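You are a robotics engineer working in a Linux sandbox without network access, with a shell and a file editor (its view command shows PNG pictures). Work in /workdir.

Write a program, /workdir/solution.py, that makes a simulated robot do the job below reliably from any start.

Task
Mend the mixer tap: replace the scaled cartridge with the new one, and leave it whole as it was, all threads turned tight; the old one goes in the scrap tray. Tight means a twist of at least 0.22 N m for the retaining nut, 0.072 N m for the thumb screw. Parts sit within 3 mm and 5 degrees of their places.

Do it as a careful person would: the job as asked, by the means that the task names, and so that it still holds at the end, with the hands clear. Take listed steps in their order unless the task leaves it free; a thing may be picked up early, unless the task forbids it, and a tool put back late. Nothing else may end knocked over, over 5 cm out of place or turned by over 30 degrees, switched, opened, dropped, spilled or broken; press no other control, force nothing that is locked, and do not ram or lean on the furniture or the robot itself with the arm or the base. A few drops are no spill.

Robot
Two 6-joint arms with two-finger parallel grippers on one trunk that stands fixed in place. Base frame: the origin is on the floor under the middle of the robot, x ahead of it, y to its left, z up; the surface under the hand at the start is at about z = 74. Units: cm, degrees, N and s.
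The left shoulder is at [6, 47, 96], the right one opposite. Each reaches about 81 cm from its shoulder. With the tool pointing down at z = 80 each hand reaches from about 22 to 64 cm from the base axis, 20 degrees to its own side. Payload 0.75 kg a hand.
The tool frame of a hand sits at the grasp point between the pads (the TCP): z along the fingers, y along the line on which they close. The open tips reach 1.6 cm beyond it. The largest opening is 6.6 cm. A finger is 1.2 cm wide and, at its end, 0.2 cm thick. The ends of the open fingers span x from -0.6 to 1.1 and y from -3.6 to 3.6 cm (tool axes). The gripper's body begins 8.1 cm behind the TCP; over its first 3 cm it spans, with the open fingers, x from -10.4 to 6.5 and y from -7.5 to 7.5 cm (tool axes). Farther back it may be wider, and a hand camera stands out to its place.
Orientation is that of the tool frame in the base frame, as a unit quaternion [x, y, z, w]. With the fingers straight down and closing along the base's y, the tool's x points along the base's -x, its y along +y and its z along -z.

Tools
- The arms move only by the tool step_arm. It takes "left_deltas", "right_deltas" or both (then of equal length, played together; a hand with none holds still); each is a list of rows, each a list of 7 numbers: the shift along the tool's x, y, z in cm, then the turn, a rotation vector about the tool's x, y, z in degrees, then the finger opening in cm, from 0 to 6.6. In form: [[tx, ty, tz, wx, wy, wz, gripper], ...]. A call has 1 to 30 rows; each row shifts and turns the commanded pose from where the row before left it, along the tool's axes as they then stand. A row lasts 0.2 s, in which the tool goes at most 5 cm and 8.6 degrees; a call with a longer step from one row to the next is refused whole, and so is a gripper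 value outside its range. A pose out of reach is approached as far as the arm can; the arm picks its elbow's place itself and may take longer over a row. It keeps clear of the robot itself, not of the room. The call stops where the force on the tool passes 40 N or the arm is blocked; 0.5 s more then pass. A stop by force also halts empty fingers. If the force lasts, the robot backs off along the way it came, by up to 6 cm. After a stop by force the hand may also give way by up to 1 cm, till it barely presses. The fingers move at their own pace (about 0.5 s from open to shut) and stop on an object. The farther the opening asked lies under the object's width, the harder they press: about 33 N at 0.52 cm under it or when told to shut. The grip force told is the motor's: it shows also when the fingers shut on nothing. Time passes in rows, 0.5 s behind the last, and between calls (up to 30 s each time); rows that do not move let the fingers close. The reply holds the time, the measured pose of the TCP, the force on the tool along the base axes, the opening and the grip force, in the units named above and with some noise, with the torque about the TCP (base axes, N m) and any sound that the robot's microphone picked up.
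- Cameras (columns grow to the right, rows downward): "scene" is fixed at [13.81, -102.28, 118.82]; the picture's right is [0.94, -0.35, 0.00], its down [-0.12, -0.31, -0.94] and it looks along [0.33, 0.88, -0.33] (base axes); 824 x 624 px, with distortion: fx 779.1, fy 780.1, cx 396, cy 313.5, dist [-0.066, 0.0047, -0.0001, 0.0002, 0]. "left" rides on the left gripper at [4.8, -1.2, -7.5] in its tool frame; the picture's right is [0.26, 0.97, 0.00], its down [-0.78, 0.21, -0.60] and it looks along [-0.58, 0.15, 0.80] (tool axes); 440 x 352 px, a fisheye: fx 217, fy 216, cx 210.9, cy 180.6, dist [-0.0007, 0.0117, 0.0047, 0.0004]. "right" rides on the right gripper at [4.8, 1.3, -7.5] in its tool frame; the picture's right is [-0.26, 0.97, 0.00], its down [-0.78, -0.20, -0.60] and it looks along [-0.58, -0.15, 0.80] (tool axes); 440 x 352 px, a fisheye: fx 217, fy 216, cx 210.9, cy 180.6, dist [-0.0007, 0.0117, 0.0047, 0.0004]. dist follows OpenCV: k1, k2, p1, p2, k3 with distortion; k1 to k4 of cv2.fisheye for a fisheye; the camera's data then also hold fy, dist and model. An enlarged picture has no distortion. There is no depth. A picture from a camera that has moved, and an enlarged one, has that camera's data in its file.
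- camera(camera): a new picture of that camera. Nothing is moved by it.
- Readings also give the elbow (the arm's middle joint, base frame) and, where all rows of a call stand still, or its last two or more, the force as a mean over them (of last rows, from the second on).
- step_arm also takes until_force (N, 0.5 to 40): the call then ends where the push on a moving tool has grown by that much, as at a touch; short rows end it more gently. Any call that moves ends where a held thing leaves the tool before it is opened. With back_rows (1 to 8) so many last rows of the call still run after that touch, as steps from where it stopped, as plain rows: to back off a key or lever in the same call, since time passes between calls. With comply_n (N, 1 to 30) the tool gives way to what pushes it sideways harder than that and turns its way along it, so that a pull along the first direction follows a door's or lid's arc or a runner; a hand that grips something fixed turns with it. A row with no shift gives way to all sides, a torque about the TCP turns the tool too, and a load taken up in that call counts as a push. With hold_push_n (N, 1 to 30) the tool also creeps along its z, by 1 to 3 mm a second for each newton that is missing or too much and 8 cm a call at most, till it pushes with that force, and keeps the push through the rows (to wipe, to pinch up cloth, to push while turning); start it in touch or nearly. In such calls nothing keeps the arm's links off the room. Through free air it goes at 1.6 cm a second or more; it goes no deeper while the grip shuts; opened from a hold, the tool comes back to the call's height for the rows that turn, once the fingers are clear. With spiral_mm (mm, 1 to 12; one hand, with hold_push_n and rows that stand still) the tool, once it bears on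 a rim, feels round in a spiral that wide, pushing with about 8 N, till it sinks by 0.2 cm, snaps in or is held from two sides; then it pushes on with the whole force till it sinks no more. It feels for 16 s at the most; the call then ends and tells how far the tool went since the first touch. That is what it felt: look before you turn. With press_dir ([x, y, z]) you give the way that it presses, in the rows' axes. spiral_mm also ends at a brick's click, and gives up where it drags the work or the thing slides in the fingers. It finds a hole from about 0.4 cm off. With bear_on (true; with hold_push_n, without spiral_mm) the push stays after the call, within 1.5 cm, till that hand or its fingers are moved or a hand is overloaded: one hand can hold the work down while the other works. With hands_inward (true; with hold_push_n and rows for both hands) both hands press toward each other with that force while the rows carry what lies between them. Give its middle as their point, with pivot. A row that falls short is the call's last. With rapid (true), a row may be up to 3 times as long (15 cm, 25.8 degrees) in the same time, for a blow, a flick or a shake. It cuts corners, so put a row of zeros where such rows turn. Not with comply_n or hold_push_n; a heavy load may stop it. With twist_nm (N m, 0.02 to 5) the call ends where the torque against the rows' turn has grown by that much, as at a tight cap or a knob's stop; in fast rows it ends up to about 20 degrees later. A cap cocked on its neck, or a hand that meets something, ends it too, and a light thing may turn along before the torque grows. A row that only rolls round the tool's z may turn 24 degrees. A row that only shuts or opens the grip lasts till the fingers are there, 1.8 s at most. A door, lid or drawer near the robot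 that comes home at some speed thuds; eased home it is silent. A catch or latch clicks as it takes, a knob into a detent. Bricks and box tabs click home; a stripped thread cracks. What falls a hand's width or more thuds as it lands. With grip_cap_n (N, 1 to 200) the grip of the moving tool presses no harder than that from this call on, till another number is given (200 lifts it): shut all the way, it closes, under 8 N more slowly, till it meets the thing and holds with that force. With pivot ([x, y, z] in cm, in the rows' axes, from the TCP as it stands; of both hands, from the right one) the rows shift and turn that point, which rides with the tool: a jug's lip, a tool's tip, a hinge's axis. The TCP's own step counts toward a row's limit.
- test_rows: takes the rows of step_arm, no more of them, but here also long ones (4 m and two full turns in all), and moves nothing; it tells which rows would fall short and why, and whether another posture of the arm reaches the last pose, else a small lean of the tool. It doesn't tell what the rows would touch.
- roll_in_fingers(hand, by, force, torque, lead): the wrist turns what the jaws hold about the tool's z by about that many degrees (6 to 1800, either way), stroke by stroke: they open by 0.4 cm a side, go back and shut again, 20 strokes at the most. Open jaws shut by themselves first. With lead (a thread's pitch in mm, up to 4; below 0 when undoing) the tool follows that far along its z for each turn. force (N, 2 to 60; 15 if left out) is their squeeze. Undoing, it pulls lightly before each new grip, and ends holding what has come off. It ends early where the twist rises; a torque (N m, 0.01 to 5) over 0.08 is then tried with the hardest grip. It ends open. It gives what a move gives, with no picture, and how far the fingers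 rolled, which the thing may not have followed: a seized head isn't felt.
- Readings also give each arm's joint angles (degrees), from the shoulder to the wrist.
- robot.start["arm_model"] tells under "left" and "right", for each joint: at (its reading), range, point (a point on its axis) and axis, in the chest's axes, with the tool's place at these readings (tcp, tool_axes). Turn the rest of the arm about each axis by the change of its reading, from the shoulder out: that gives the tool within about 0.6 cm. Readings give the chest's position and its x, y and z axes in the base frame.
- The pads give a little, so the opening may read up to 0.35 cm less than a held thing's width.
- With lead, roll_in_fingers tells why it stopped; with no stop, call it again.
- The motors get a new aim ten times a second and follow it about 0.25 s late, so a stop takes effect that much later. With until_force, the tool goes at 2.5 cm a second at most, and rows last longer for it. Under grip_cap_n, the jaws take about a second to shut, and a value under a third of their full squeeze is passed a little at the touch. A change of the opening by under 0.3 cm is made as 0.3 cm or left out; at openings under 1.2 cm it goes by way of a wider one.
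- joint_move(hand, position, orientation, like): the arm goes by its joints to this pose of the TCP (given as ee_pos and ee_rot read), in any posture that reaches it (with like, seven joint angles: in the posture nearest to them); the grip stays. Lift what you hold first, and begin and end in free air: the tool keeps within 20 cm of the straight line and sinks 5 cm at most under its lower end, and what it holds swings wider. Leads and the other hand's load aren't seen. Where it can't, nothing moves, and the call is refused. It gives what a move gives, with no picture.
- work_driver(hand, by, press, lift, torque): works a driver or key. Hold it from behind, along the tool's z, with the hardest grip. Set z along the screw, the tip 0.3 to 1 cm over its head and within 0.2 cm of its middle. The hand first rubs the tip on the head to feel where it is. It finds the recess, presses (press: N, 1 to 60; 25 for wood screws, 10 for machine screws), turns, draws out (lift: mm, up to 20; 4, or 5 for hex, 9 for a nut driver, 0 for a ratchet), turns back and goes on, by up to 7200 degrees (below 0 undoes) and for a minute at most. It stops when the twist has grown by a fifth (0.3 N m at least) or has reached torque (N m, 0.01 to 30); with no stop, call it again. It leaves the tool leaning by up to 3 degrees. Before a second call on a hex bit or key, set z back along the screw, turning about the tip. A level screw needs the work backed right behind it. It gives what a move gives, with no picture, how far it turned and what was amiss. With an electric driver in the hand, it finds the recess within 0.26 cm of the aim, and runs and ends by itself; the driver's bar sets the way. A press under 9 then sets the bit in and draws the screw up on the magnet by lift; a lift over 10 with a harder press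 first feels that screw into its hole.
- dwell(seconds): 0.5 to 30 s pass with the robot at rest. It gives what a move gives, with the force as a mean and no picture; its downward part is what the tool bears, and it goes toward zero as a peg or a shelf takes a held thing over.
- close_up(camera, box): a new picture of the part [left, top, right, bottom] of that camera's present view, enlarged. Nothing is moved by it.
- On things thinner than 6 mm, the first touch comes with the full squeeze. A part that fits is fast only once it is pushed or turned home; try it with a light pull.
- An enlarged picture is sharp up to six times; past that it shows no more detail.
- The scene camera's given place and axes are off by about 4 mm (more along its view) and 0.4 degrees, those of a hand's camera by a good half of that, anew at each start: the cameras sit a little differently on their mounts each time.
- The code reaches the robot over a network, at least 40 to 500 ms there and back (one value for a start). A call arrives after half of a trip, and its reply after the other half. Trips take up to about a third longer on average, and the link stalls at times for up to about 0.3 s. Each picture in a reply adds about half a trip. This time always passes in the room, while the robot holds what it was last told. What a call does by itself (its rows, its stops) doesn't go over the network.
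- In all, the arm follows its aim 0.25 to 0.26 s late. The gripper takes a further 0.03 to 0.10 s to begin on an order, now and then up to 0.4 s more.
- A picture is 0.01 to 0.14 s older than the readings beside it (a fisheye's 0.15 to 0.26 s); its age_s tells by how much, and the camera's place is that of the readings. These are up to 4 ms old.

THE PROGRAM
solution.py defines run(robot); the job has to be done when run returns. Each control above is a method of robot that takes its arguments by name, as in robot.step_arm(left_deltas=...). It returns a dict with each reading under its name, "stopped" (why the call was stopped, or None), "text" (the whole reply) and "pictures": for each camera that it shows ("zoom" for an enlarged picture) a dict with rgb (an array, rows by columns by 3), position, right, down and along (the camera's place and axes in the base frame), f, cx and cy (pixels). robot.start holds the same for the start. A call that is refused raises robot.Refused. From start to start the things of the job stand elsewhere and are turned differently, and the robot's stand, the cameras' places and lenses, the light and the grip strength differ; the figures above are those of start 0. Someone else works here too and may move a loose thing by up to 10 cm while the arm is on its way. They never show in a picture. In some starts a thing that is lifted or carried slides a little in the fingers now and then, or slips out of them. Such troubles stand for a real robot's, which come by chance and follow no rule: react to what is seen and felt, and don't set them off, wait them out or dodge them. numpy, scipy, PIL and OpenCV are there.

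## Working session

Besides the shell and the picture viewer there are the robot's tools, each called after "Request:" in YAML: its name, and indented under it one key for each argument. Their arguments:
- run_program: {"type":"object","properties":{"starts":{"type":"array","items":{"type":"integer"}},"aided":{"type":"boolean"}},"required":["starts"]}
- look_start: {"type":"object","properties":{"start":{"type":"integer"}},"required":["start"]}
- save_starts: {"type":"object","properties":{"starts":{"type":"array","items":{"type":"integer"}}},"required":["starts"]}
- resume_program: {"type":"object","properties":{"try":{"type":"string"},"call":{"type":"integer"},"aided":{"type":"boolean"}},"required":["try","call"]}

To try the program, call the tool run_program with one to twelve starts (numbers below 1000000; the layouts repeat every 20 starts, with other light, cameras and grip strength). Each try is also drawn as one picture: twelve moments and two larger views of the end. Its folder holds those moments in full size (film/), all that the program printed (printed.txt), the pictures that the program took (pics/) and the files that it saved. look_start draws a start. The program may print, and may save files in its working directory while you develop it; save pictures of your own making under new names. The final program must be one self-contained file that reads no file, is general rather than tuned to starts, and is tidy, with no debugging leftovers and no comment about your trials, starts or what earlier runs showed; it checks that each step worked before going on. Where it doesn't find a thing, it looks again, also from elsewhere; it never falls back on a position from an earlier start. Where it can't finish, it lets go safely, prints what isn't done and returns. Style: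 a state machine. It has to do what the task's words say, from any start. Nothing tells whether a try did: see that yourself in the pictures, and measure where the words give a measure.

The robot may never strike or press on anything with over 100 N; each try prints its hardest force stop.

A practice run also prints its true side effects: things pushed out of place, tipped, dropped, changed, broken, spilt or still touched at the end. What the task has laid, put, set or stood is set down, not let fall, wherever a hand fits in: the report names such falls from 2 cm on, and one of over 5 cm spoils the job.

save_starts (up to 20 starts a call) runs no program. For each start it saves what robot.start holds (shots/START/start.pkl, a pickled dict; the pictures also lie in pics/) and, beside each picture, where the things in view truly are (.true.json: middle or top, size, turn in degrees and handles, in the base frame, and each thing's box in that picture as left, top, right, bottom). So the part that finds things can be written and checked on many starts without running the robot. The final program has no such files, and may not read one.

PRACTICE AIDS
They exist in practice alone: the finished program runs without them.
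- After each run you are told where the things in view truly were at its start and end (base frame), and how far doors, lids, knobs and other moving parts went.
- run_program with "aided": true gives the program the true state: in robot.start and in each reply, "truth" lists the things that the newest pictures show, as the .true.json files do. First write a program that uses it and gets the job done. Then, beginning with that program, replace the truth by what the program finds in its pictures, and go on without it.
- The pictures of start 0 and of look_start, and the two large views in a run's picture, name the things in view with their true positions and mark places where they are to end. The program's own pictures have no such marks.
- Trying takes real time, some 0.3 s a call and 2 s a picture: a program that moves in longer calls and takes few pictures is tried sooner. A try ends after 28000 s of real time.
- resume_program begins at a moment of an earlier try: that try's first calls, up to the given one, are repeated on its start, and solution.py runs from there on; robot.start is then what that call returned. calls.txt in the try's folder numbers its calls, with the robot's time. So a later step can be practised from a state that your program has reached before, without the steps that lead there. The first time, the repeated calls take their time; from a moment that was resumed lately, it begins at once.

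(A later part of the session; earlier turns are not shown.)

```bash
cd /workdir/dev && wc -l src/* && cat tail.py && grep -n "blurred" -r src devlib.py tail.py off.py 2>/dev/null
```

```text
   13 src/00_head.py
   96 src/10_geometry.py
  110 src/20_belief.py
  177 src/30_shapes.py
  198 src/40_vision.py
  184 src/50_arm.py
  111 src/60_sight.py
  673 src/70_job.py
 1562 total
# ---- dev instrumentation
import traceback, functools
L = None; LIMIT = 1500
def say(*a): print(f'[{L.n} {L.t:.0f}s]', *a, *([time.strftime('%X')] if str(a[0]).startswith(('==', 'EXC')) else []), file=L.out, flush=True)
_fits = []
_Fit0 = Fit.__init__
def _Fit1(s, *a): _Fit0(s, *a); _fits.append(s)
Fit.__init__ = _Fit1
_fit0 = Sight.fit
def _fit1(s, arm, view, name, *a):
    _fits.clear(); r = _fit0(s, arm, view, name, *a)
    f = _fits[-1] if len(_fits) > 1 and _fits[-1].share > _fits[0].share + .03 else _fits[0]
    say('   fit', name, 'OK' if r else 'FAIL', 'n', f.count, 'share', *['%.2f' % g.share for g in _fits], 'sur %.1f' % f.surprise, f.twist)
    if not hasattr(view, 'tag'):
        view.tag = f'{L.n:03d}_{name}'; view.fits = {}
    if name not in view.fits or view.fits[name].share <= f.share: view.fits[name] = f
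    cv2.imwrite(view.tag + '.jpg', overlay(view, view.fits.values(), 1), [1, 85])
    return r
Sight.fit = _fit1
_pic0 = Arm.picture
def _pic1(s, *a):
    v = _pic0(s, *a)
    open(f'{L.n:03d}.pkl', 'wb').write(dumps(dict(view=v, belief=s.belief, width=s.width, side=s.side, things=set(J.cell.sight.things), truth=L.truth)))
    return v
Arm.picture = _pic1
def _view_get(s): return {k: v for k, v in s.__dict__.items() if k not in ('log', 'light', 'fits', 'tag', 'blurred')}
View.__getstate__ = _view_get
NAMES = dict(old='scaled cartridge', new='new cartridge', nut='retaining nut', dome='dome shroud', lever='mixer lever', screw='thumb screw', cover='screw cover')
def status(a):
    return f'p{a.pose[:3, 3]} F{a.force} Tz {a.torque[2]} q6 {a.joints[5]:.1f} w {a.width} {a.squeeze} {a.stopped or ""} ' + ' '.join(l for l in L.last['text'].split('\n') if 'heard' in l)
def trace(cls, name, after=None, before=False):
    f = getattr(cls, name)
    @functools.wraps(f)
    def g(s, *a, **k):
        short = [x.side if isinstance(x, Arm) else round(x, 2) if isinstance(x, float) else x for x in a if not isinstance(x, (np.ndarray, View, list))]
        if before: say(name, *short)
        r = f(s, *a, **k)
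        if after: say(' ', name, *short, '->', *after(s, a, r))
        return r
    setattr(cls, name, g)
for n in ('approach', 'mount', 'set_down', 'unscrew', 'screw_in', 'tighten', 'hunt', 'find_tray', 'find_tap', 'calibrate'): trace(Cell, n, before=True)
trace(Arm, 'settle', lambda s, a, r: [s.miss(a[0], a[1] if len(a) > 1 else 0)])
trace(Arm, 'creep', lambda s, a, r: [r, status(s)])
trace(Arm, 'press', lambda s, a, r: [status(s)])
trace(Arm, 'roll', lambda s, a, r: [status(s)])
trace(Cell, 'close_on', lambda s, a, r: [status(a[0])])
trace(Cell, 'lift', lambda s, a, r: [to_twist(s.belief.local[a[1]] @ DOWN)[:3], s.belief.local[a[1]][:3, 2]])
_look0 = Sight.look
def _look1(s, arm, *names, **k):
    r = _look0(s, arm, *names, **k); n = names[0]; t = L.fresh.get(NAMES.get(n))
    if t: P = s.belief.pose(n); say('   truth', n, t['centre'], t['foot_top_z'], 'yaw', t['yaw'], 'tilt', t['tilt'], '| belief', P[:3, 3], 'yaw %.0f tilt %.1f' % (heading(P), np.degrees(np.arccos(min(1, P[2, 2])))))
    return r
Sight.look = _look1
def drive(job, state):
    try:
        while state:
            say('== STATE', state.__name__, job.cell.stack)
            open(f'state_{L.n:03d}_{state.__name__}.bin', 'wb').write(dumps((L.n, L.truth, job, state.__name__)))
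            state = job.attempt(state)
            if L.t > LIMIT: print('dev time limit'); break
    except Exception as e:
        say('EXC', traceback.format_exc()); print('EXC at', L.n, repr(e))
    print('end', L.n, job.cell.stack); say('== END')
_sb = Setback.__init__
def _sb1(s, *a): _sb(s, *a); say('!! SETBACK', *a, '| truth', {k: (t['centre'], t['yaw'], t['tilt']) for k, t in L.truth.items() if 'centre' in t and 'tilt' in t})
Setback.__init__ = _sb1
_send0 = Arm.send
def _send1(s, rows, **k):
    _send0(s, rows, **k)
    if 'heard' in L.last['text'] or s.stopped: say('  **', s.side, status(s))
    elif len(rows) == 3 and rows[0][5] and not np.any(rows[1]): say('  probe', status(s))
Arm.send = _send1
Job.PATIENCE = 4
def begin(robot):
    global L, J
    L = Link(robot); L.out = open('log.txt', 'w')
    if STATE:
        L.n, tr, J, name = loads(open(STATE, 'rb').read(), L); L.truth = {**tr, **L.truth}; return getattr(J, name)
    J = Job(L); return J.survey
def run(robot):
    state = begin(robot); drive(J, state)
src/40_vision.py:17:        self.blurred = {}
src/40_vision.py:37:        """The picture, blurred by about so many pixels, and its slopes to the right and downward."""
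src/40_vision.py:39:        if blur not in self.blurred:
src/40_vision.py:41:            self.blurred[blur] = smooth, *(cv2.Sobel(smooth, -1, x, 1 - x, ksize=1, scale=blur / 2) for x in (1, 0))
src/40_vision.py:42:        return self.blurred[blur]
src/40_vision.py:151:        """Narrows a cloud of twists down on the best-looking ones, from blurred edges to sharp ones."""
devlib.py:35:def _view_get(s): return {k: v for k, v in s.__dict__.items() if k not in ('log', 'light', 'blurred')}
devlib.py:36:def _view_set(s, d): s.__dict__.update(d); s.light = s.rgb.astype(np.float32) + 12; s.blurred = {}
tail.py:26:def _view_get(s): return {k: v for k, v in s.__dict__.items() if k not in ('log', 'light', 'fits', 'tag', 'blurred')}
```

```bash
cd /workdir/dev && cat src/00_head.py src/10_geometry.py src/20_belief.py
```

```text
"""Mends the mixer tap: strips it, swaps the cartridge, and builds it up again.

Units are cm, degrees, N and s. A frame is a 4 x 4 matrix; a twist is a small shift and a small turn, six numbers.
"""
import contextlib
import copy
from typing import NamedTuple

import cv2
import numpy as np
from scipy.spatial import ConvexHull
from scipy.spatial.transform import Rotation


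# ---------------------------------------------------------------- frames

def frame(rotation=np.eye(3), origin=(0, 0, 0)):
    result = np.eye(4)
    result[:3, :3] = rotation
    result[:3, 3] = origin
    return result


def shift(x=0.0, y=0.0, z=0.0):
    return frame(origin=(x, y, z))


def turn(x=0.0, y=0.0, z=0.0):
    return frame(cv2.Rodrigues(np.radians(np.array([x, y, z], float)))[0])


def invert(pose):
    return frame(pose[:3, :3].T, -pose[:3, :3].T @ pose[:3, 3])


def apply(pose, points):
    return np.asarray(points) @ pose[:3, :3].T + pose[:3, 3]


def from_twist(twist):
    return shift(*twist[:3]) @ turn(*twist[3:])


def to_twist(pose):
    return np.r_[pose[:3, 3], Rotation.from_matrix(pose[:3, :3]).as_rotvec(degrees=True)]


def carry(pose):
    """The matrix that restates a twist of a frame as the twist of another frame fixed in it at `pose`."""
    x, y, z = np.radians(pose[:3, 3])
    back = pose[:3, :3].T
    return np.block([[back, back @ np.array([[0, z, -y], [-z, 0, x], [y, -x, 0]])], [np.zeros((3, 3)), back]])


def heading(pose):
    return np.degrees(np.arctan2(pose[1, 0], pose[0, 0]))


def wrap(angle, period=360.0):
    return (angle + period / 2) % period - period / 2


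def norm(vector):
    return float(np.linalg.norm(vector))


DOWN = turn(y=180)


class Chain:
    """Kinematics of one arm, from the model that the robot gives of itself."""
    JOINTS = [0, 1, 3, 4, 5, 6]

    def __init__(self, start, side):
        model = start["arm_model"][side]
        chest = np.array(start["chest position"])
        self.home = np.array(model["at"])[self.JOINTS]
        self.limits = np.array(model["range"])[self.JOINTS]
        self.points = np.array(model["point"])[self.JOINTS] + chest
        axes = np.array(model["axis"])[self.JOINTS]
        self.axes = axes / np.linalg.norm(axes, axis=1, keepdims=True)
        self.tool = frame(Rotation.from_matrix(np.array(model["tool_axes"]).T).as_matrix(), model["tcp"] + chest)
        self.shoulder = self.points[1]
        self.wrist = apply(invert(self.tool), self.points[4])
        self.reach = norm(self.points[2] - self.points[1]) + norm(self.points[4] - self.points[2]) - 0.3

    def forward(self, joints):
        """The tool's pose, and its twist per degree of each joint."""
        pose, axes, points = np.eye(4), [], []
        for axis, point, angle in zip(self.axes, self.points, joints - self.home):
            axes.append(pose[:3, :3] @ axis)
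            points.append(apply(pose, point))
            step = turn(*(axis * angle))
            step[:3, 3] = point - step[:3, :3] @ point
            pose = pose @ step
        pose = pose @ self.tool
        sweep = np.radians(np.cross(axes, pose[:3, 3] - np.array(points)))
        return pose, np.vstack([(sweep @ pose[:3, :3]).T, (np.array(axes) @ pose[:3, :3]).T])

    def inverse(self, pose, joints):
        joints = np.array(joints, float)
        for _ in range(40):
            at, jacobian = self.forward(joints)
            step = np.linalg.solve(jacobian.T @ jacobian + 1e-6 * np.eye(6), jacobian.T @ to_twist(invert(at) @ pose))
            joints += step / max(1.0, np.abs(step).max() / 15)
            if np.abs(step).max() < 1e-3:
                break
        return joints


# ---------------------------------------------------------------- what is known of every pose

class Belief:
    """A Kalman filter over a tree of frames: the arms with their errors, the cameras and the things of the job.

    An arm is the branch "base" (its stand), "joints" (the reading, bent by unknown joint offsets), the tool
    itself (a little slack that changes with posture) and "eye" (the camera on its mount).
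    """
    SLACK = np.array([0.03, 0.03, 0.03, 0.08, 0.08, 0.08])

    def __init__(self):
        self.covariance = np.zeros((0, 0))
        self.block, self.parent, self.local = {}, {}, {}
        self.chains, self.offsets, self.readings = {}, {}, {}

    def put(self, name, parent, pose, sigma):
        """Enters a frame, forgetting what was known of it."""
        if name not in self.block:
            size = len(self.covariance)
            self.block[name] = slice(size, size + 6)
            self.covariance = np.pad(self.covariance, (0, 6))
        self.covariance[self.block[name]] = 0
        self.covariance[:, self.block[name]] = 0
        self.parent[name], self.local[name] = parent, pose
        self.loosen(name, sigma)

    def loosen(self, name, doubt):
        """Adds to a frame's uncertainty: six sigmas, or a covariance."""
        self.covariance[self.block[name], self.block[name]] += np.diag(np.square(doubt)) if np.ndim(doubt) == 1 else doubt

    def add_arm(self, side, chain, mount):
        self.chains[side], self.offsets[side + " joints"] = chain, np.zeros(6)
        self.put(side + " base", None, shift(*chain.shoulder), [0.6, 0.6, 0.3, 0.25, 0.25, 0.1])
        self.put(side + " joints", side + " base", None, [0.8, 1.0, 1.2, 2.0, 3.0, 3.0])
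        self.put(side, side + " joints", np.eye(4), self.SLACK)
        self.put(side + " eye", side, mount, [0.15, 0.15, 0.2, 0.25, 0.25, 0.25])

    def read(self, side, pose, joints):
        """Takes a new reading of an arm; what was known of its slack fades as the posture changes."""
        if side in self.readings:
            travel = norm((joints - self.readings[side][1]) * [1, 1, 1, 0.5, 0.5, 0.2])
            keep = np.exp(-travel / 25)
            self.local[side] = from_twist(keep * to_twist(self.local[side]))
            self.covariance[self.block[side]] *= keep
            self.covariance[:, self.block[side]] *= keep
            self.loosen(side, self.SLACK * np.sqrt(1 - keep ** 2))
        self.readings[side] = pose, joints

    def world(self, name):
        """A frame's pose in the base frame, and how its twist depends on the filter's errors."""
        if name is None:
            return np.eye(4), np.zeros((6, len(self.covariance)))
        local, own = self.local[name], np.eye(6)
        if name in self.offsets:
            side = name.split()[0]
            chain, (reading, joints) = self.chains[side], self.readings[side]
            bent, own = chain.forward(joints + self.offsets[name])
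            local = shift(*-chain.shoulder) @ bent @ invert(chain.forward(joints)[0]) @ reading
        pose, jacobian = self.world(self.parent[name])
        jacobian = carry(local) @ jacobian
        jacobian[:, self.block[name]] += own
        return pose @ local, jacobian

    def relative(self, name, seen_from):
        (pose, jacobian), (origin, origin_jacobian) = self.world(name), self.world(seen_from)
        pose = invert(origin) @ pose
        return pose, jacobian - carry(pose) @ origin_jacobian

    def pose(self, name, seen_from=None):
        return self.relative(name, seen_from)[0]

    def spread(self, name, seen_from=None):
        jacobian = self.relative(name, seen_from)[1]
        return jacobian @ self.covariance @ jacobian.T

    def attach(self, name, parent, sigma):
        """Makes a thing ride with another frame from now on, where it is now."""
        pose, jacobian = self.relative(name, parent)
        change = np.eye(len(self.covariance))
        change[self.block[name]] = jacobian
        self.covariance = change @ self.covariance @ change.T
        self.parent[name], self.local[name] = parent, pose
        self.loosen(name, sigma)

    def update(self, name, seen_from, information, pull):
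        """Takes in a measurement of a relative pose, given as the cost e'He/2 - g'e of its twist e."""
        jacobian = self.relative(name, seen_from)[1]
        cross = self.covariance @ jacobian.T
        gain = cross @ np.linalg.inv(np.eye(6) + information @ jacobian @ cross)
        self.covariance -= gain @ information @ cross.T
        self.covariance = (self.covariance + self.covariance.T) / 2
        correction = gain @ pull
        for other, block in self.block.items():
            if other in self.offsets:
                self.offsets[other] += correction[block]
            else:
                self.local[other] = self.local[other] @ from_twist(correction[block])

    def snapshot(self):
        return copy.deepcopy(vars(self))

    def restore(self, snapshot):
        vars(self).update(copy.deepcopy(snapshot))

    def know(self, name, seen_from, pose, sigma):
        """Takes in that a frame stands at `pose`; an infinite sigma leaves that part free."""
        information = np.diag(1 / np.square(sigma))
        self.update(name, seen_from, information, information @ to_twist(invert(self.pose(name, seen_from)) @ pose))
```

```bash
cd /workdir/dev && cat src/30_shapes.py src/40_vision.py
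```

```text
# ---------------------------------------------------------------- shapes

ANY = (0.0, 0.0, 0.0)
COOL = (-1.0, 0.0, 1.0)
RED = (1.0, -1.0, 0.0)
BRASS = (0.5, 0.5, -1.0)
BROWN = (1.5, -2.3, 0.5)
DARK = (-0.33, -0.33, -0.33)


def prism(outline, bottom, top):
    return [(x, y, z) for x, y in outline for z in (bottom, top)]


def oblong(half_x, half_y, y=0.0):
    return [(-half_x, y - half_y), (half_x, y - half_y), (half_x, y + half_y), (-half_x, y + half_y)]


def ring(radius, count=24):
    angles = np.arange(count) * 2 * np.pi / count
    return radius * np.c_[np.cos(angles), np.sin(angles)]


class Shape:
    """The edges that a thing shows and the convex solids that it hides others with, in its own frame.

    An edge point is a row of place, direction, outward side and tint: the mix of log colours in which the
    inside is stronger than the outside, or ANY for an edge of unknown look. The thing looks the same after a
    turn by `period` degrees (0: after any turn), and is told from what it stands on by its marked edges.
    A `rough` shape is so many times less exact than the others.
    """

    def __init__(self, period=0, rough=1.0):
        self.period, self.rough = period, rough
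        self.rows, self.marks, self.walls, self.solids, self.corners = [], [], [], [], np.zeros((0, 3))

    def solid(self, points):
        self.solids.append(np.unique(ConvexHull(points).equations.round(6), axis=0))
        self.corners = np.vstack([self.corners, points])
        return self

    def mark(self, tint, last=1):
        """Marks the edges that were added last."""
        self.marks += [np.c_[rows[:, :9], np.tile(tint, (len(rows), 1))] for rows in self.rows[-last:]]
        return self

    def line(self, a, b, outward, tint=ANY, step=0.2):
        self.rows.append(self.segment(a, b, outward, tint, step))
        return self

    @staticmethod
    def segment(a, b, outward, tint, step):
        a, b = np.array(a, float), np.array(b, float)
        count = max(2, int(norm(b - a) / step))
        along = (np.arange(count)[:, None] + 1) / (count + 1)
        return np.c_[a + (b - a) * along, np.tile(np.r_[(b - a) / norm(b - a), outward, tint], (count, 1))]

    def loop(self, outline, z, tint=ANY, step=0.2, corner=0.0):
        for a, b in zip(np.array(outline), np.roll(outline, -1, axis=0)):
            x, y = along = (b - a) / norm(b - a)
            self.line((*(a + corner * along), z), (*(b - corner * along), z), (y, -x, 0), tint, step)
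        return self

    def circle(self, radius, z, tint=ANY, centre=(0, 0)):
        unit = ring(1.0, int(np.clip(radius * 30, 16, 60)))
        zero = np.zeros(len(unit))
        self.rows.append(np.c_[centre + radius * unit, zero + z, -unit[:, 1], unit[:, 0], zero, unit, zero,
                               np.tile(tint, (len(unit), 1))])
        return self

    def round(self, bottom, top, radius, top_radius=None, tint=None):
        """A cylinder or cone about the z axis; with a tint, its outline counts as an edge."""
        top_radius = top_radius or radius
        if tint is not None:
            self.walls.append((bottom, top, radius, top_radius, tint))
        return self.solid([(*p, bottom) for p in ring(radius)] + [(*p, top) for p in ring(top_radius)])

    def edges(self, eye):
        rows = list(self.rows)
        for bottom, top, radius, top_radius, tint in self.walls:
            reach = radius + (top_radius - radius) * (eye[2] - bottom) / (top - bottom)
            if abs(reach) < norm(eye[:2]):
                for side in (-1, 1):
                    angle = np.arctan2(eye[1], eye[0]) + side * np.arccos(reach / norm(eye[:2]))
                    out = np.array([np.cos(angle), np.sin(angle)])
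                    rows.append(self.segment((*out * radius, bottom), (*out * top_radius, top), (*out, 0), tint, 0.15))
        return np.vstack(rows)

    def distance(self, points):
        return min((points @ planes[:, :3].T + planes[:, 3]).max(axis=1).min() for planes in self.solids)

    def hides(self, points, eye, margin):
        hidden = np.zeros(len(points), bool)
        for planes in self.solids:
            height = points @ planes[:, :3].T + planes[:, 3] - margin
            rate = (eye - points) @ planes[:, :3].T + 1e-12
            crossing = -height / rate
            enter = np.where(rate < 0, crossing, 0).max(axis=1)
            hidden |= np.maximum(enter, 0) < np.minimum(np.where(rate > 0, crossing, 1).min(axis=1), 1)
        return hidden


def finger_shape(width):
    shape = Shape()
    for side in (-1, 1):
        def at(x, y, z):
            return x, side * (width / 2 + y), z
        shape.solid([at(x, y, z) for z, xs, ys in ((1.6, (-0.15, 0.87), (0, 0.25)), (-1.5, (-1.25, 1.45), (0.25, 1.55)),
                                                   (-6, (-2.8, 2.3), (0.6, 3.5))) for x in xs for y in ys])
        shape.line(at(0.863, 0.274, 1.4), at(1.447, 1.545, -1.5), (1, side, 0), DARK)
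        if width > 3.7:
            shape.line(at(0.05, 0, 1.6), at(0.7, 0, 1.6), (0, -side, 0.3), DARK, 0.1)
            shape.line(at(-0.268, 0.025, 1.3), at(-1.238, 0.293, -1.5), (-0.3, -side, 0), DARK)
    return shape


def hand_points(width):
    """Points on the fingers, the camera and the gripper's body."""
    fingers = finger_shape(width).corners
    between = (fingers.reshape(2, 3, 4, 3)[:, 1:] + fingers.reshape(2, 3, 4, 3)[:, :-1]).reshape(-1, 3) / 2
    body = [(x, y, -8.1) for x in np.linspace(-10.4, 6.5, 7) for y in np.linspace(-7.5, 7.5, 6)]
    return np.vstack([fingers, between, body, prism([(x, y) for x in (3.5, 7) for y in (-3, 0, 3)], -8, -5.8)])


def tray_shape(half_x, half_y, height, period, tint, mark):
    shape = Shape(period, 10).loop(oblong(half_x, half_y), height - 0.2, tint, 0.5, 1.8).mark(mark, 4)
    for side in (-1, 1):
        shape.solid(prism([(side * x, y) for x in (half_x - 0.4, half_x - 0.1) for y in (-half_y, half_y)], 0, height - 0.2))
        shape.solid(prism([(x, side * y) for y in (half_y - 0.4, half_y - 0.1) for x in (-half_x, half_x)], 0, height - 0.2))
    return shape


def tap_shape(rough):
    shape = Shape(180, rough).loop(oblong(8.0, 7.5), 0.37, COOL, 0.3).mark(COOL, 4).solid(prism(oblong(7.9, 7.4), 0, 0.3))
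    shape.solid(prism(oblong(4.7, 3.7), 0.4, 4.2)).round(4, 12.3, 2.52)
    return shape.solid(prism(oblong(1.7, 5.8, -5.8), 6, 10.5)) if rough == 1 else shape


def lever_shape():
    shape = Shape(360).round(0, 2.2, 2.05, 1.97).solid([(x, y, z + rise) for x in (-1.1, 1.1) for z in (1.4, 1.95)
                                                        for y, rise in ((-1.5, 0), (-8.7, 0.75))])
    shape.circle(1.96, 2.2).line((1.15, -2.4, 2), (1.04, -6.5, 2.4), (1, 0, 0)).line((-1.15, -2.4, 2), (-1.04, -6.5, 2.4), (-1, 0, 0))
    return shape.mark(COOL, 3).circle(0.28, 2.27).circle(0.225, 2.15, COOL, (0.5, -3.07)).circle(0.225, 2.15, RED, (-0.5, -3.07))


def cartridge_shape(tint, mark):
    shape = Shape(180).round(0, 3.35, 1.74, tint=tint).circle(1.74, 3.35).mark(mark).circle(1.74, 0.05, tint)
    shape.round(3.35, 4.72, 1.195, tint=ANY).circle(1.195, 3.5).circle(1.195, 4.72).loop(oblong(0.27, 0.27), 6.55, DARK, 0.1).mark(DARK, 4)
    shape.solid(prism(oblong(0.5, 0.5), 4.7, 6.55)).loop(oblong(0.5, 0.5), 6.6, ANY, 0.1).loop(oblong(0.5, 0.5), 4.72, ANY, 0.1)
    for side in (-1, 1):
        shape.solid(prism([(side * x, y) for x in (1.65, 2.0) for y in (-0.38, 0.38)], 2.7, 3.45))
        shape.line((side * 2.0, -0.38, 3.45), (side * 2.0, 0.38, 3.45), (side, 0, 0), ANY, 0.05)
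        shape.line((side * 1.65, -0.38, 3.45), (side * 1.65, 0.38, 3.45), (-side, 0, 0), ANY, 0.08)
        for y in (-0.38, 0.38):
            shape.line((side * 1.7, y, 3.45), (side * 2.0, y, 3.45), (0, np.sign(y), 0), ANY, 0.05)
    return shape


TABLE_Z = 74.0
FLOOR = 0.4

SHAPES = {
    "plate": tap_shape(10),
    "tap": tap_shape(1),
    "neck": Shape().round(0, 0.9, 2.0).circle(2.63, 0).circle(2.025, 0.9, BRASS),
    "tray": tray_shape(12.6, 12.6, 1.6, 90, ANY, BROWN),
    "holder": Shape().round(0, 1.3, 1.2, tint=COOL).circle(1.2, 1.3, COOL).circle(1.2, 0, COOL).circle(0.24, 1.2, DARK),
    "scrap": tray_shape(7.5, 6, 3, 180, RED, RED),
    "cover": Shape().round(0, 1.28, 1.195, 1.165, ANY).circle(1.165, 1.28).mark(COOL).circle(1.195, 0),
    "screw": Shape().round(0, 0.77, 0.79, tint=BRASS).circle(0.79, 0.77).mark(BRASS).circle(0.69, 0.9),
    "lever": lever_shape(),
    "dome": Shape().round(0, 1.65, 2.64).round(1.65, 2.52, 2.64, 2.13).circle(2.64, 1.65).circle(2.13, 2.52).mark(COOL).circle(1.32, 2.7),
    "nut": Shape().round(0, 1.6, 2.33).circle(2.33, 1.6).mark(BRASS).circle(1.27, 1.6).mark(DARK),
    "old": cartridge_shape(ANY, DARK),
    "new": cartridge_shape(COOL, COOL),
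}

# ---------------------------------------------------------------- pictures

class View:
    """One picture, and the lens that it was taken through."""

    def __init__(self, picture):
        self.rgb = picture["rgb"]
        self.light = self.rgb.astype(np.float32) + 12
        self.size = np.array(self.rgb.shape[1::-1])
        self.focus = np.array([picture["f"], picture.get("fy", picture["f"])])
        self.centre = np.array([picture["cx"], picture["cy"]])
        self.fisheye = picture.get("model") == "fisheye"
        self.dist = np.array(picture.get("dist", np.zeros(5)), float)
        axes = np.array([picture["right"], picture["down"], picture["along"]]).T
        self.pose = frame(Rotation.from_matrix(axes).as_matrix(), picture["position"])
        self.blurred = {}

    def project(self, points):
        k = self.dist
        if self.fisheye:
            radius = np.linalg.norm(points[..., :2], axis=-1, keepdims=True) + 1e-9
            angle = np.arctan2(radius, points[..., 2:])
            flat = points[..., :2] / radius * angle * np.polyval([*k[::-1], 1], np.minimum(angle, 1.4) ** 2)
        else:
            flat = points[..., :2] / np.maximum(points[..., 2:], 1e-2)
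            flat = flat * np.polyval([k[1], k[0], 1], np.minimum(np.sum(flat ** 2, axis=-1, keepdims=True), 1))
        return flat * self.focus + self.centre

    def inside(self, pixels, border=3):
        return np.all((pixels > border) & (pixels < self.size - 1 - border), axis=-1)

    def sample(self, pixels, image):
        return cv2.remap(image, pixels.astype(np.float32), None, cv2.INTER_LINEAR, borderMode=cv2.BORDER_REPLICATE)

    def slopes(self, blur):
        """The picture, blurred by about so many pixels, and its slopes to the right and downward."""
        blur = 1.3 ** round(np.log(blur) / np.log(1.3))
        if blur not in self.blurred:
            smooth = cv2.GaussianBlur(self.light, (0, 0), blur)
            self.blurred[blur] = smooth, *(cv2.Sobel(smooth, -1, x, 1 - x, ksize=1, scale=blur / 2) for x in (1, 0))
        return self.blurred[blur]

    def edginess(self, pixels, normal, tint, blur, close=False):
        """How much each of a row of pixels per edge point looks like that edge.

        Slopes count against the brightness at each pixel, or for a `close` row against its mean, which is exacter.
        """
        level, by_x, by_y = (self.sample(pixels, image) for image in self.slopes(blur))
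        level = level.mean(axis=1, keepdims=True) if close else level
        nx, ny = normal.T[:, :, None, None].astype(np.float32)
        across, along = (by_x * nx + by_y * ny) / level, (by_y * nx - by_x * ny) / level
        tinted = -np.einsum("npc,nc->np", across, tint) - np.abs(np.einsum("npc,nc->np", along, tint))
        plain = np.subtract(*(np.sqrt(np.einsum("npc,npc->np", slope, slope)) for slope in (across, along))) / 1.7
        return np.where(tint.any(axis=1)[:, None], tinted, plain)

    def candidates(self, shape, ground, reach, headings, blockers):
        """The likeliest poses of a shape within `reach` of the origin of the frame `ground`, standing on its xy plane."""
        marks = np.vstack(shape.marks)
        marks = marks[::max(1, len(marks) // 40)]
        size = np.linalg.norm(marks[:, :2], axis=1).max()
        step = float(np.clip(size / 10, 0.15, 0.8))
        shades = np.log(self.slopes(1.0)[0])
        for other, pose in blockers:
            shades[self.covered(other, pose)] = np.nan
        shades[[0, -1]] = shades[:, [0, -1]] = np.nan
        rim = int(size / step) + 3
        ticks = step * np.arange(-int(reach / step) - rim, int(reach / step) + rim + 1)
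        grid = np.stack(np.meshgrid(ticks, ticks, 0.0, indexing="ij"), axis=-1)[:, :, 0]
        keys = [(round(mark[2] * 2) / 2, *mark[9:]) for mark in marks]
        plans = {key: self.sample(self.project(apply(ground @ shift(z=key[0]), grid)), shades) @ np.float32(key[1:]) / 0.2
                 for key in set(keys)}
        spots = grid[rim:-rim, rim:-rim, :2]
        scores = np.zeros((len(headings), *spots.shape[:2]), np.float32)
        for score, angle in zip(scores, headings):
            sides = (apply(turn(z=angle), marks[:, :3] + side * step * marks[:, 6:9]) for side in (-1, 1))
            for key, *cells in zip(keys, *(np.round(side[:, :2] / step).astype(int) + rim for side in sides)):
                inner, outer = (plans[key][i:i + len(spots), j:j + len(spots)] for i, j in cells)
                score += cv2.patchNaNs(np.tanh(inner - outer), 0) / len(marks)
        scores[:, np.linalg.norm(spots, axis=-1) > reach] = 0
        poses = []
        for _ in range(8):
            angle, *spot = best = np.unravel_index(scores.argmax(), scores.shape)
            if scores[best] > 0.2:
                poses.append(shift(*spots[tuple(spot)]) @ turn(z=headings[angle]))
            scores[:, np.linalg.norm(spots - spots[tuple(spot)], axis=-1) < 6 * step] = 0
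        return poses

    def covered(self, shape, pose):
        """Which pixels a shape covers."""
        small = np.stack(np.meshgrid(*(np.arange(0, size, 4.0) for size in self.size)), axis=-1)
        flat = ((small - self.centre) / self.focus).reshape(-1, 2)
        angle = np.linalg.norm(flat, axis=1, keepdims=True) + 1e-9
        rays = np.c_[flat / angle * np.sin(angle), np.cos(angle)] if self.fisheye else np.c_[flat, np.ones(len(flat))]
        mask = shape.hides(apply(invert(pose), 100 * rays), invert(pose)[:3, 3], 0.2).reshape(small.shape[:2])
        return cv2.resize(mask.astype(np.uint8), tuple(self.size), interpolation=cv2.INTER_NEAREST) > 0

    def box_for(self, points):
        """The part of this fisheye's view whose enlargement just holds the points."""
        flat = np.clip(points[:, :2] / np.maximum(points[:, 2:], 1e-2), -1.1, 1.1)
        middle, half = (flat.max(axis=0) + flat.min(axis=0)) / 2, np.ptp(flat, axis=0).max() / 2
        want = np.r_[middle - half, middle + half]
        aim = want.copy()
        for _ in range(12):
            sides = self.project(np.array([[aim[0], middle[1], 1], [middle[0], aim[1], 1],
                                           [aim[2], middle[1], 1], [middle[0], aim[3], 1]]))
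            box = np.clip(sides[range(4), [0, 1, 0, 1]], 0, np.tile(self.size, 2))
            corners = (box[[[0, 1], [2, 1], [2, 3], [0, 3]]] - self.centre) / self.focus
            got = cv2.fisheye.undistortPoints(corners[:, None], np.eye(3), self.dist)[:, 0]
            aim = np.clip(aim + 0.6 * (want - np.r_[got.min(axis=0), got.max(axis=0)]), -1.2, 1.2)
        return [int(value) for value in np.round(box)]


class Fit:
    """Lays a shape's edges onto those in a picture, starting from a pose in the camera's frame and its covariance."""
    CONTRAST = 0.03
    BIAS = np.array([0.015, 0.015, 0.03, 0.3, 0.3, 0.1])

    def __init__(self, view, shape, pose, covariance, blockers):
        self.view, self.shape, self.pose, self.blockers = view, shape, pose, blockers
        ray = np.r_[0.004 * invert(pose)[:3, 3], 0, 0, 0]
        self.bias = (np.diag(self.BIAS ** 2) + np.outer(ray, ray)) * shape.rough ** 2
        self.prior = covariance + self.bias
        self.twist = np.zeros(6)
        self.share, self.count, self.surprise = 0.0, 0, 0.0
        if self.search():
            for reach in (4.0, 2.5, 2.0):
                self.refine(reach)

    def trace(self):
        """The visible edge points at the present twist: pixel, outward normal, tint and motion per twist."""
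        pose = self.pose @ from_twist(self.twist)
        eye = invert(pose)[:3, 3]
        rows = self.shape.edges(eye)
        seen = apply(pose, rows[:, :3])
        shown = ~self.shape.hides(rows[:, :3], eye, -0.03) & (seen[:, 2] > 1) & self.view.inside(self.view.project(seen))
        for shape, other in self.blockers:
            shown &= ~shape.hides(apply(invert(other), seen), invert(other)[:3, 3], 0.06)
        rows = rows[shown]

        def pixels(points, twist=np.zeros(6)):
            return self.view.project(apply(pose @ from_twist(twist), points))
        at = pixels(rows[:, :3])
        along = pixels(rows[:, :3] + 0.01 * rows[:, 3:6]) - at
        normal = along[:, ::-1] * [1, -1] / (np.linalg.norm(along, axis=1, keepdims=True) + 1e-12)
        normal *= np.sign(np.sum(normal * (pixels(rows[:, :3] + 0.01 * rows[:, 6:9]) - at), axis=1, keepdims=True))
        motion = np.stack([(pixels(rows[:, :3], 0.01 * unit) - at) / 0.01 for unit in np.eye(6)], axis=-1)
        return at, normal, rows[:, 9:], motion

    def search(self):
        """Narrows a cloud of twists down on the best-looking ones, from blurred edges to sharp ones."""
        random = np.random.default_rng(0)
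        cloud, stiffness = 2.0 * self.prior, np.linalg.inv(self.prior)
        for _ in range(8):
            at, normal, tint, motion = (part[::1 + len(part) // 120] for part in self.trace())
            if len(at) < 12:
                return False
            across = np.einsum("ni,nij->nj", normal, motion)
            scatter = np.sqrt(np.mean(np.sum(across @ cloud * across, axis=1)))
            if scatter < 1.0:
                break
            steps = random.multivariate_normal(np.zeros(6), cloud, 800)
            look = self.view.edginess(at[:, None] + steps @ motion.transpose(0, 2, 1), normal, tint, max(1.0, scatter / 4))
            twists = self.twist + steps
            score = 100 * np.tanh(look / (2 * self.CONTRAST)).mean(axis=0) - np.sum(twists @ stiffness * twists, axis=1) / 2
            best = twists[np.argsort(score)[-30:]]
            self.twist, cloud = best.mean(axis=0), 1.5 * np.cov(best.T) + 0.05 * cloud
        return True

    def refine(self, reach):
        at, normal, tint, motion = self.trace()
        if len(at) < 12:
            self.share, self.count = 0.0, 0
            return
        steps = np.arange(-reach - 0.5, reach + 0.6, 0.5)
        look = self.view.edginess(at[:, None] + normal[:, None] * steps[:, None], normal, tint, 1.0, close=True)
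        before, here, after = look[:, :-2], look[:, 1:-1], look[:, 2:]
        peaks = np.where((here >= before) & (here >= after), here * (1 - 0.6 * (steps[1:-1] / reach) ** 2), -1)
        pick = np.arange(len(at)), peaks.argmax(axis=1)
        found = (peaks[pick] > 0) & (here[pick] > self.CONTRAST / 2)
        bend = np.minimum(before[pick] - 2 * here[pick] + after[pick], -1e-9)
        across = np.einsum("ni,nij->nj", normal, motion)
        offset = steps[1:-1][pick[1]] + 0.25 * np.clip((before[pick] - after[pick]) / bend, -2, 2) + across @ self.twist
        for _ in range(4):
            miss = offset - across @ self.twist
            weight = found * np.tanh(here[pick] / self.CONTRAST) / (1 + (miss / (reach / 3)) ** 2) * min(1.0, 100 / len(at))
            information, pull = across.T * weight @ across, across.T @ (weight * offset)
            self.twist = np.linalg.solve(information + np.linalg.inv(self.prior), pull)
        soften = np.linalg.inv(np.eye(6) + information @ self.bias)
        self.information, self.pull = soften @ information, soften @ pull
        self.good = found & (np.abs(miss) < max(1.2, 0.025 * self.view.focus[0] / self.pose[2, 3]))
        self.share, self.count = self.good.mean(), len(at)
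        self.surprise = np.sqrt(self.twist @ np.linalg.solve(self.prior, self.twist))

    def evidence(self, covariance):
        """The log likelihood of this fit, if the pose that it started from was as unsure as `covariance`."""
        mixed = np.eye(6) + self.information @ covariance
        return (self.pull @ covariance @ np.linalg.solve(mixed, self.pull) - np.linalg.slogdet(mixed)[1]) / 2
```

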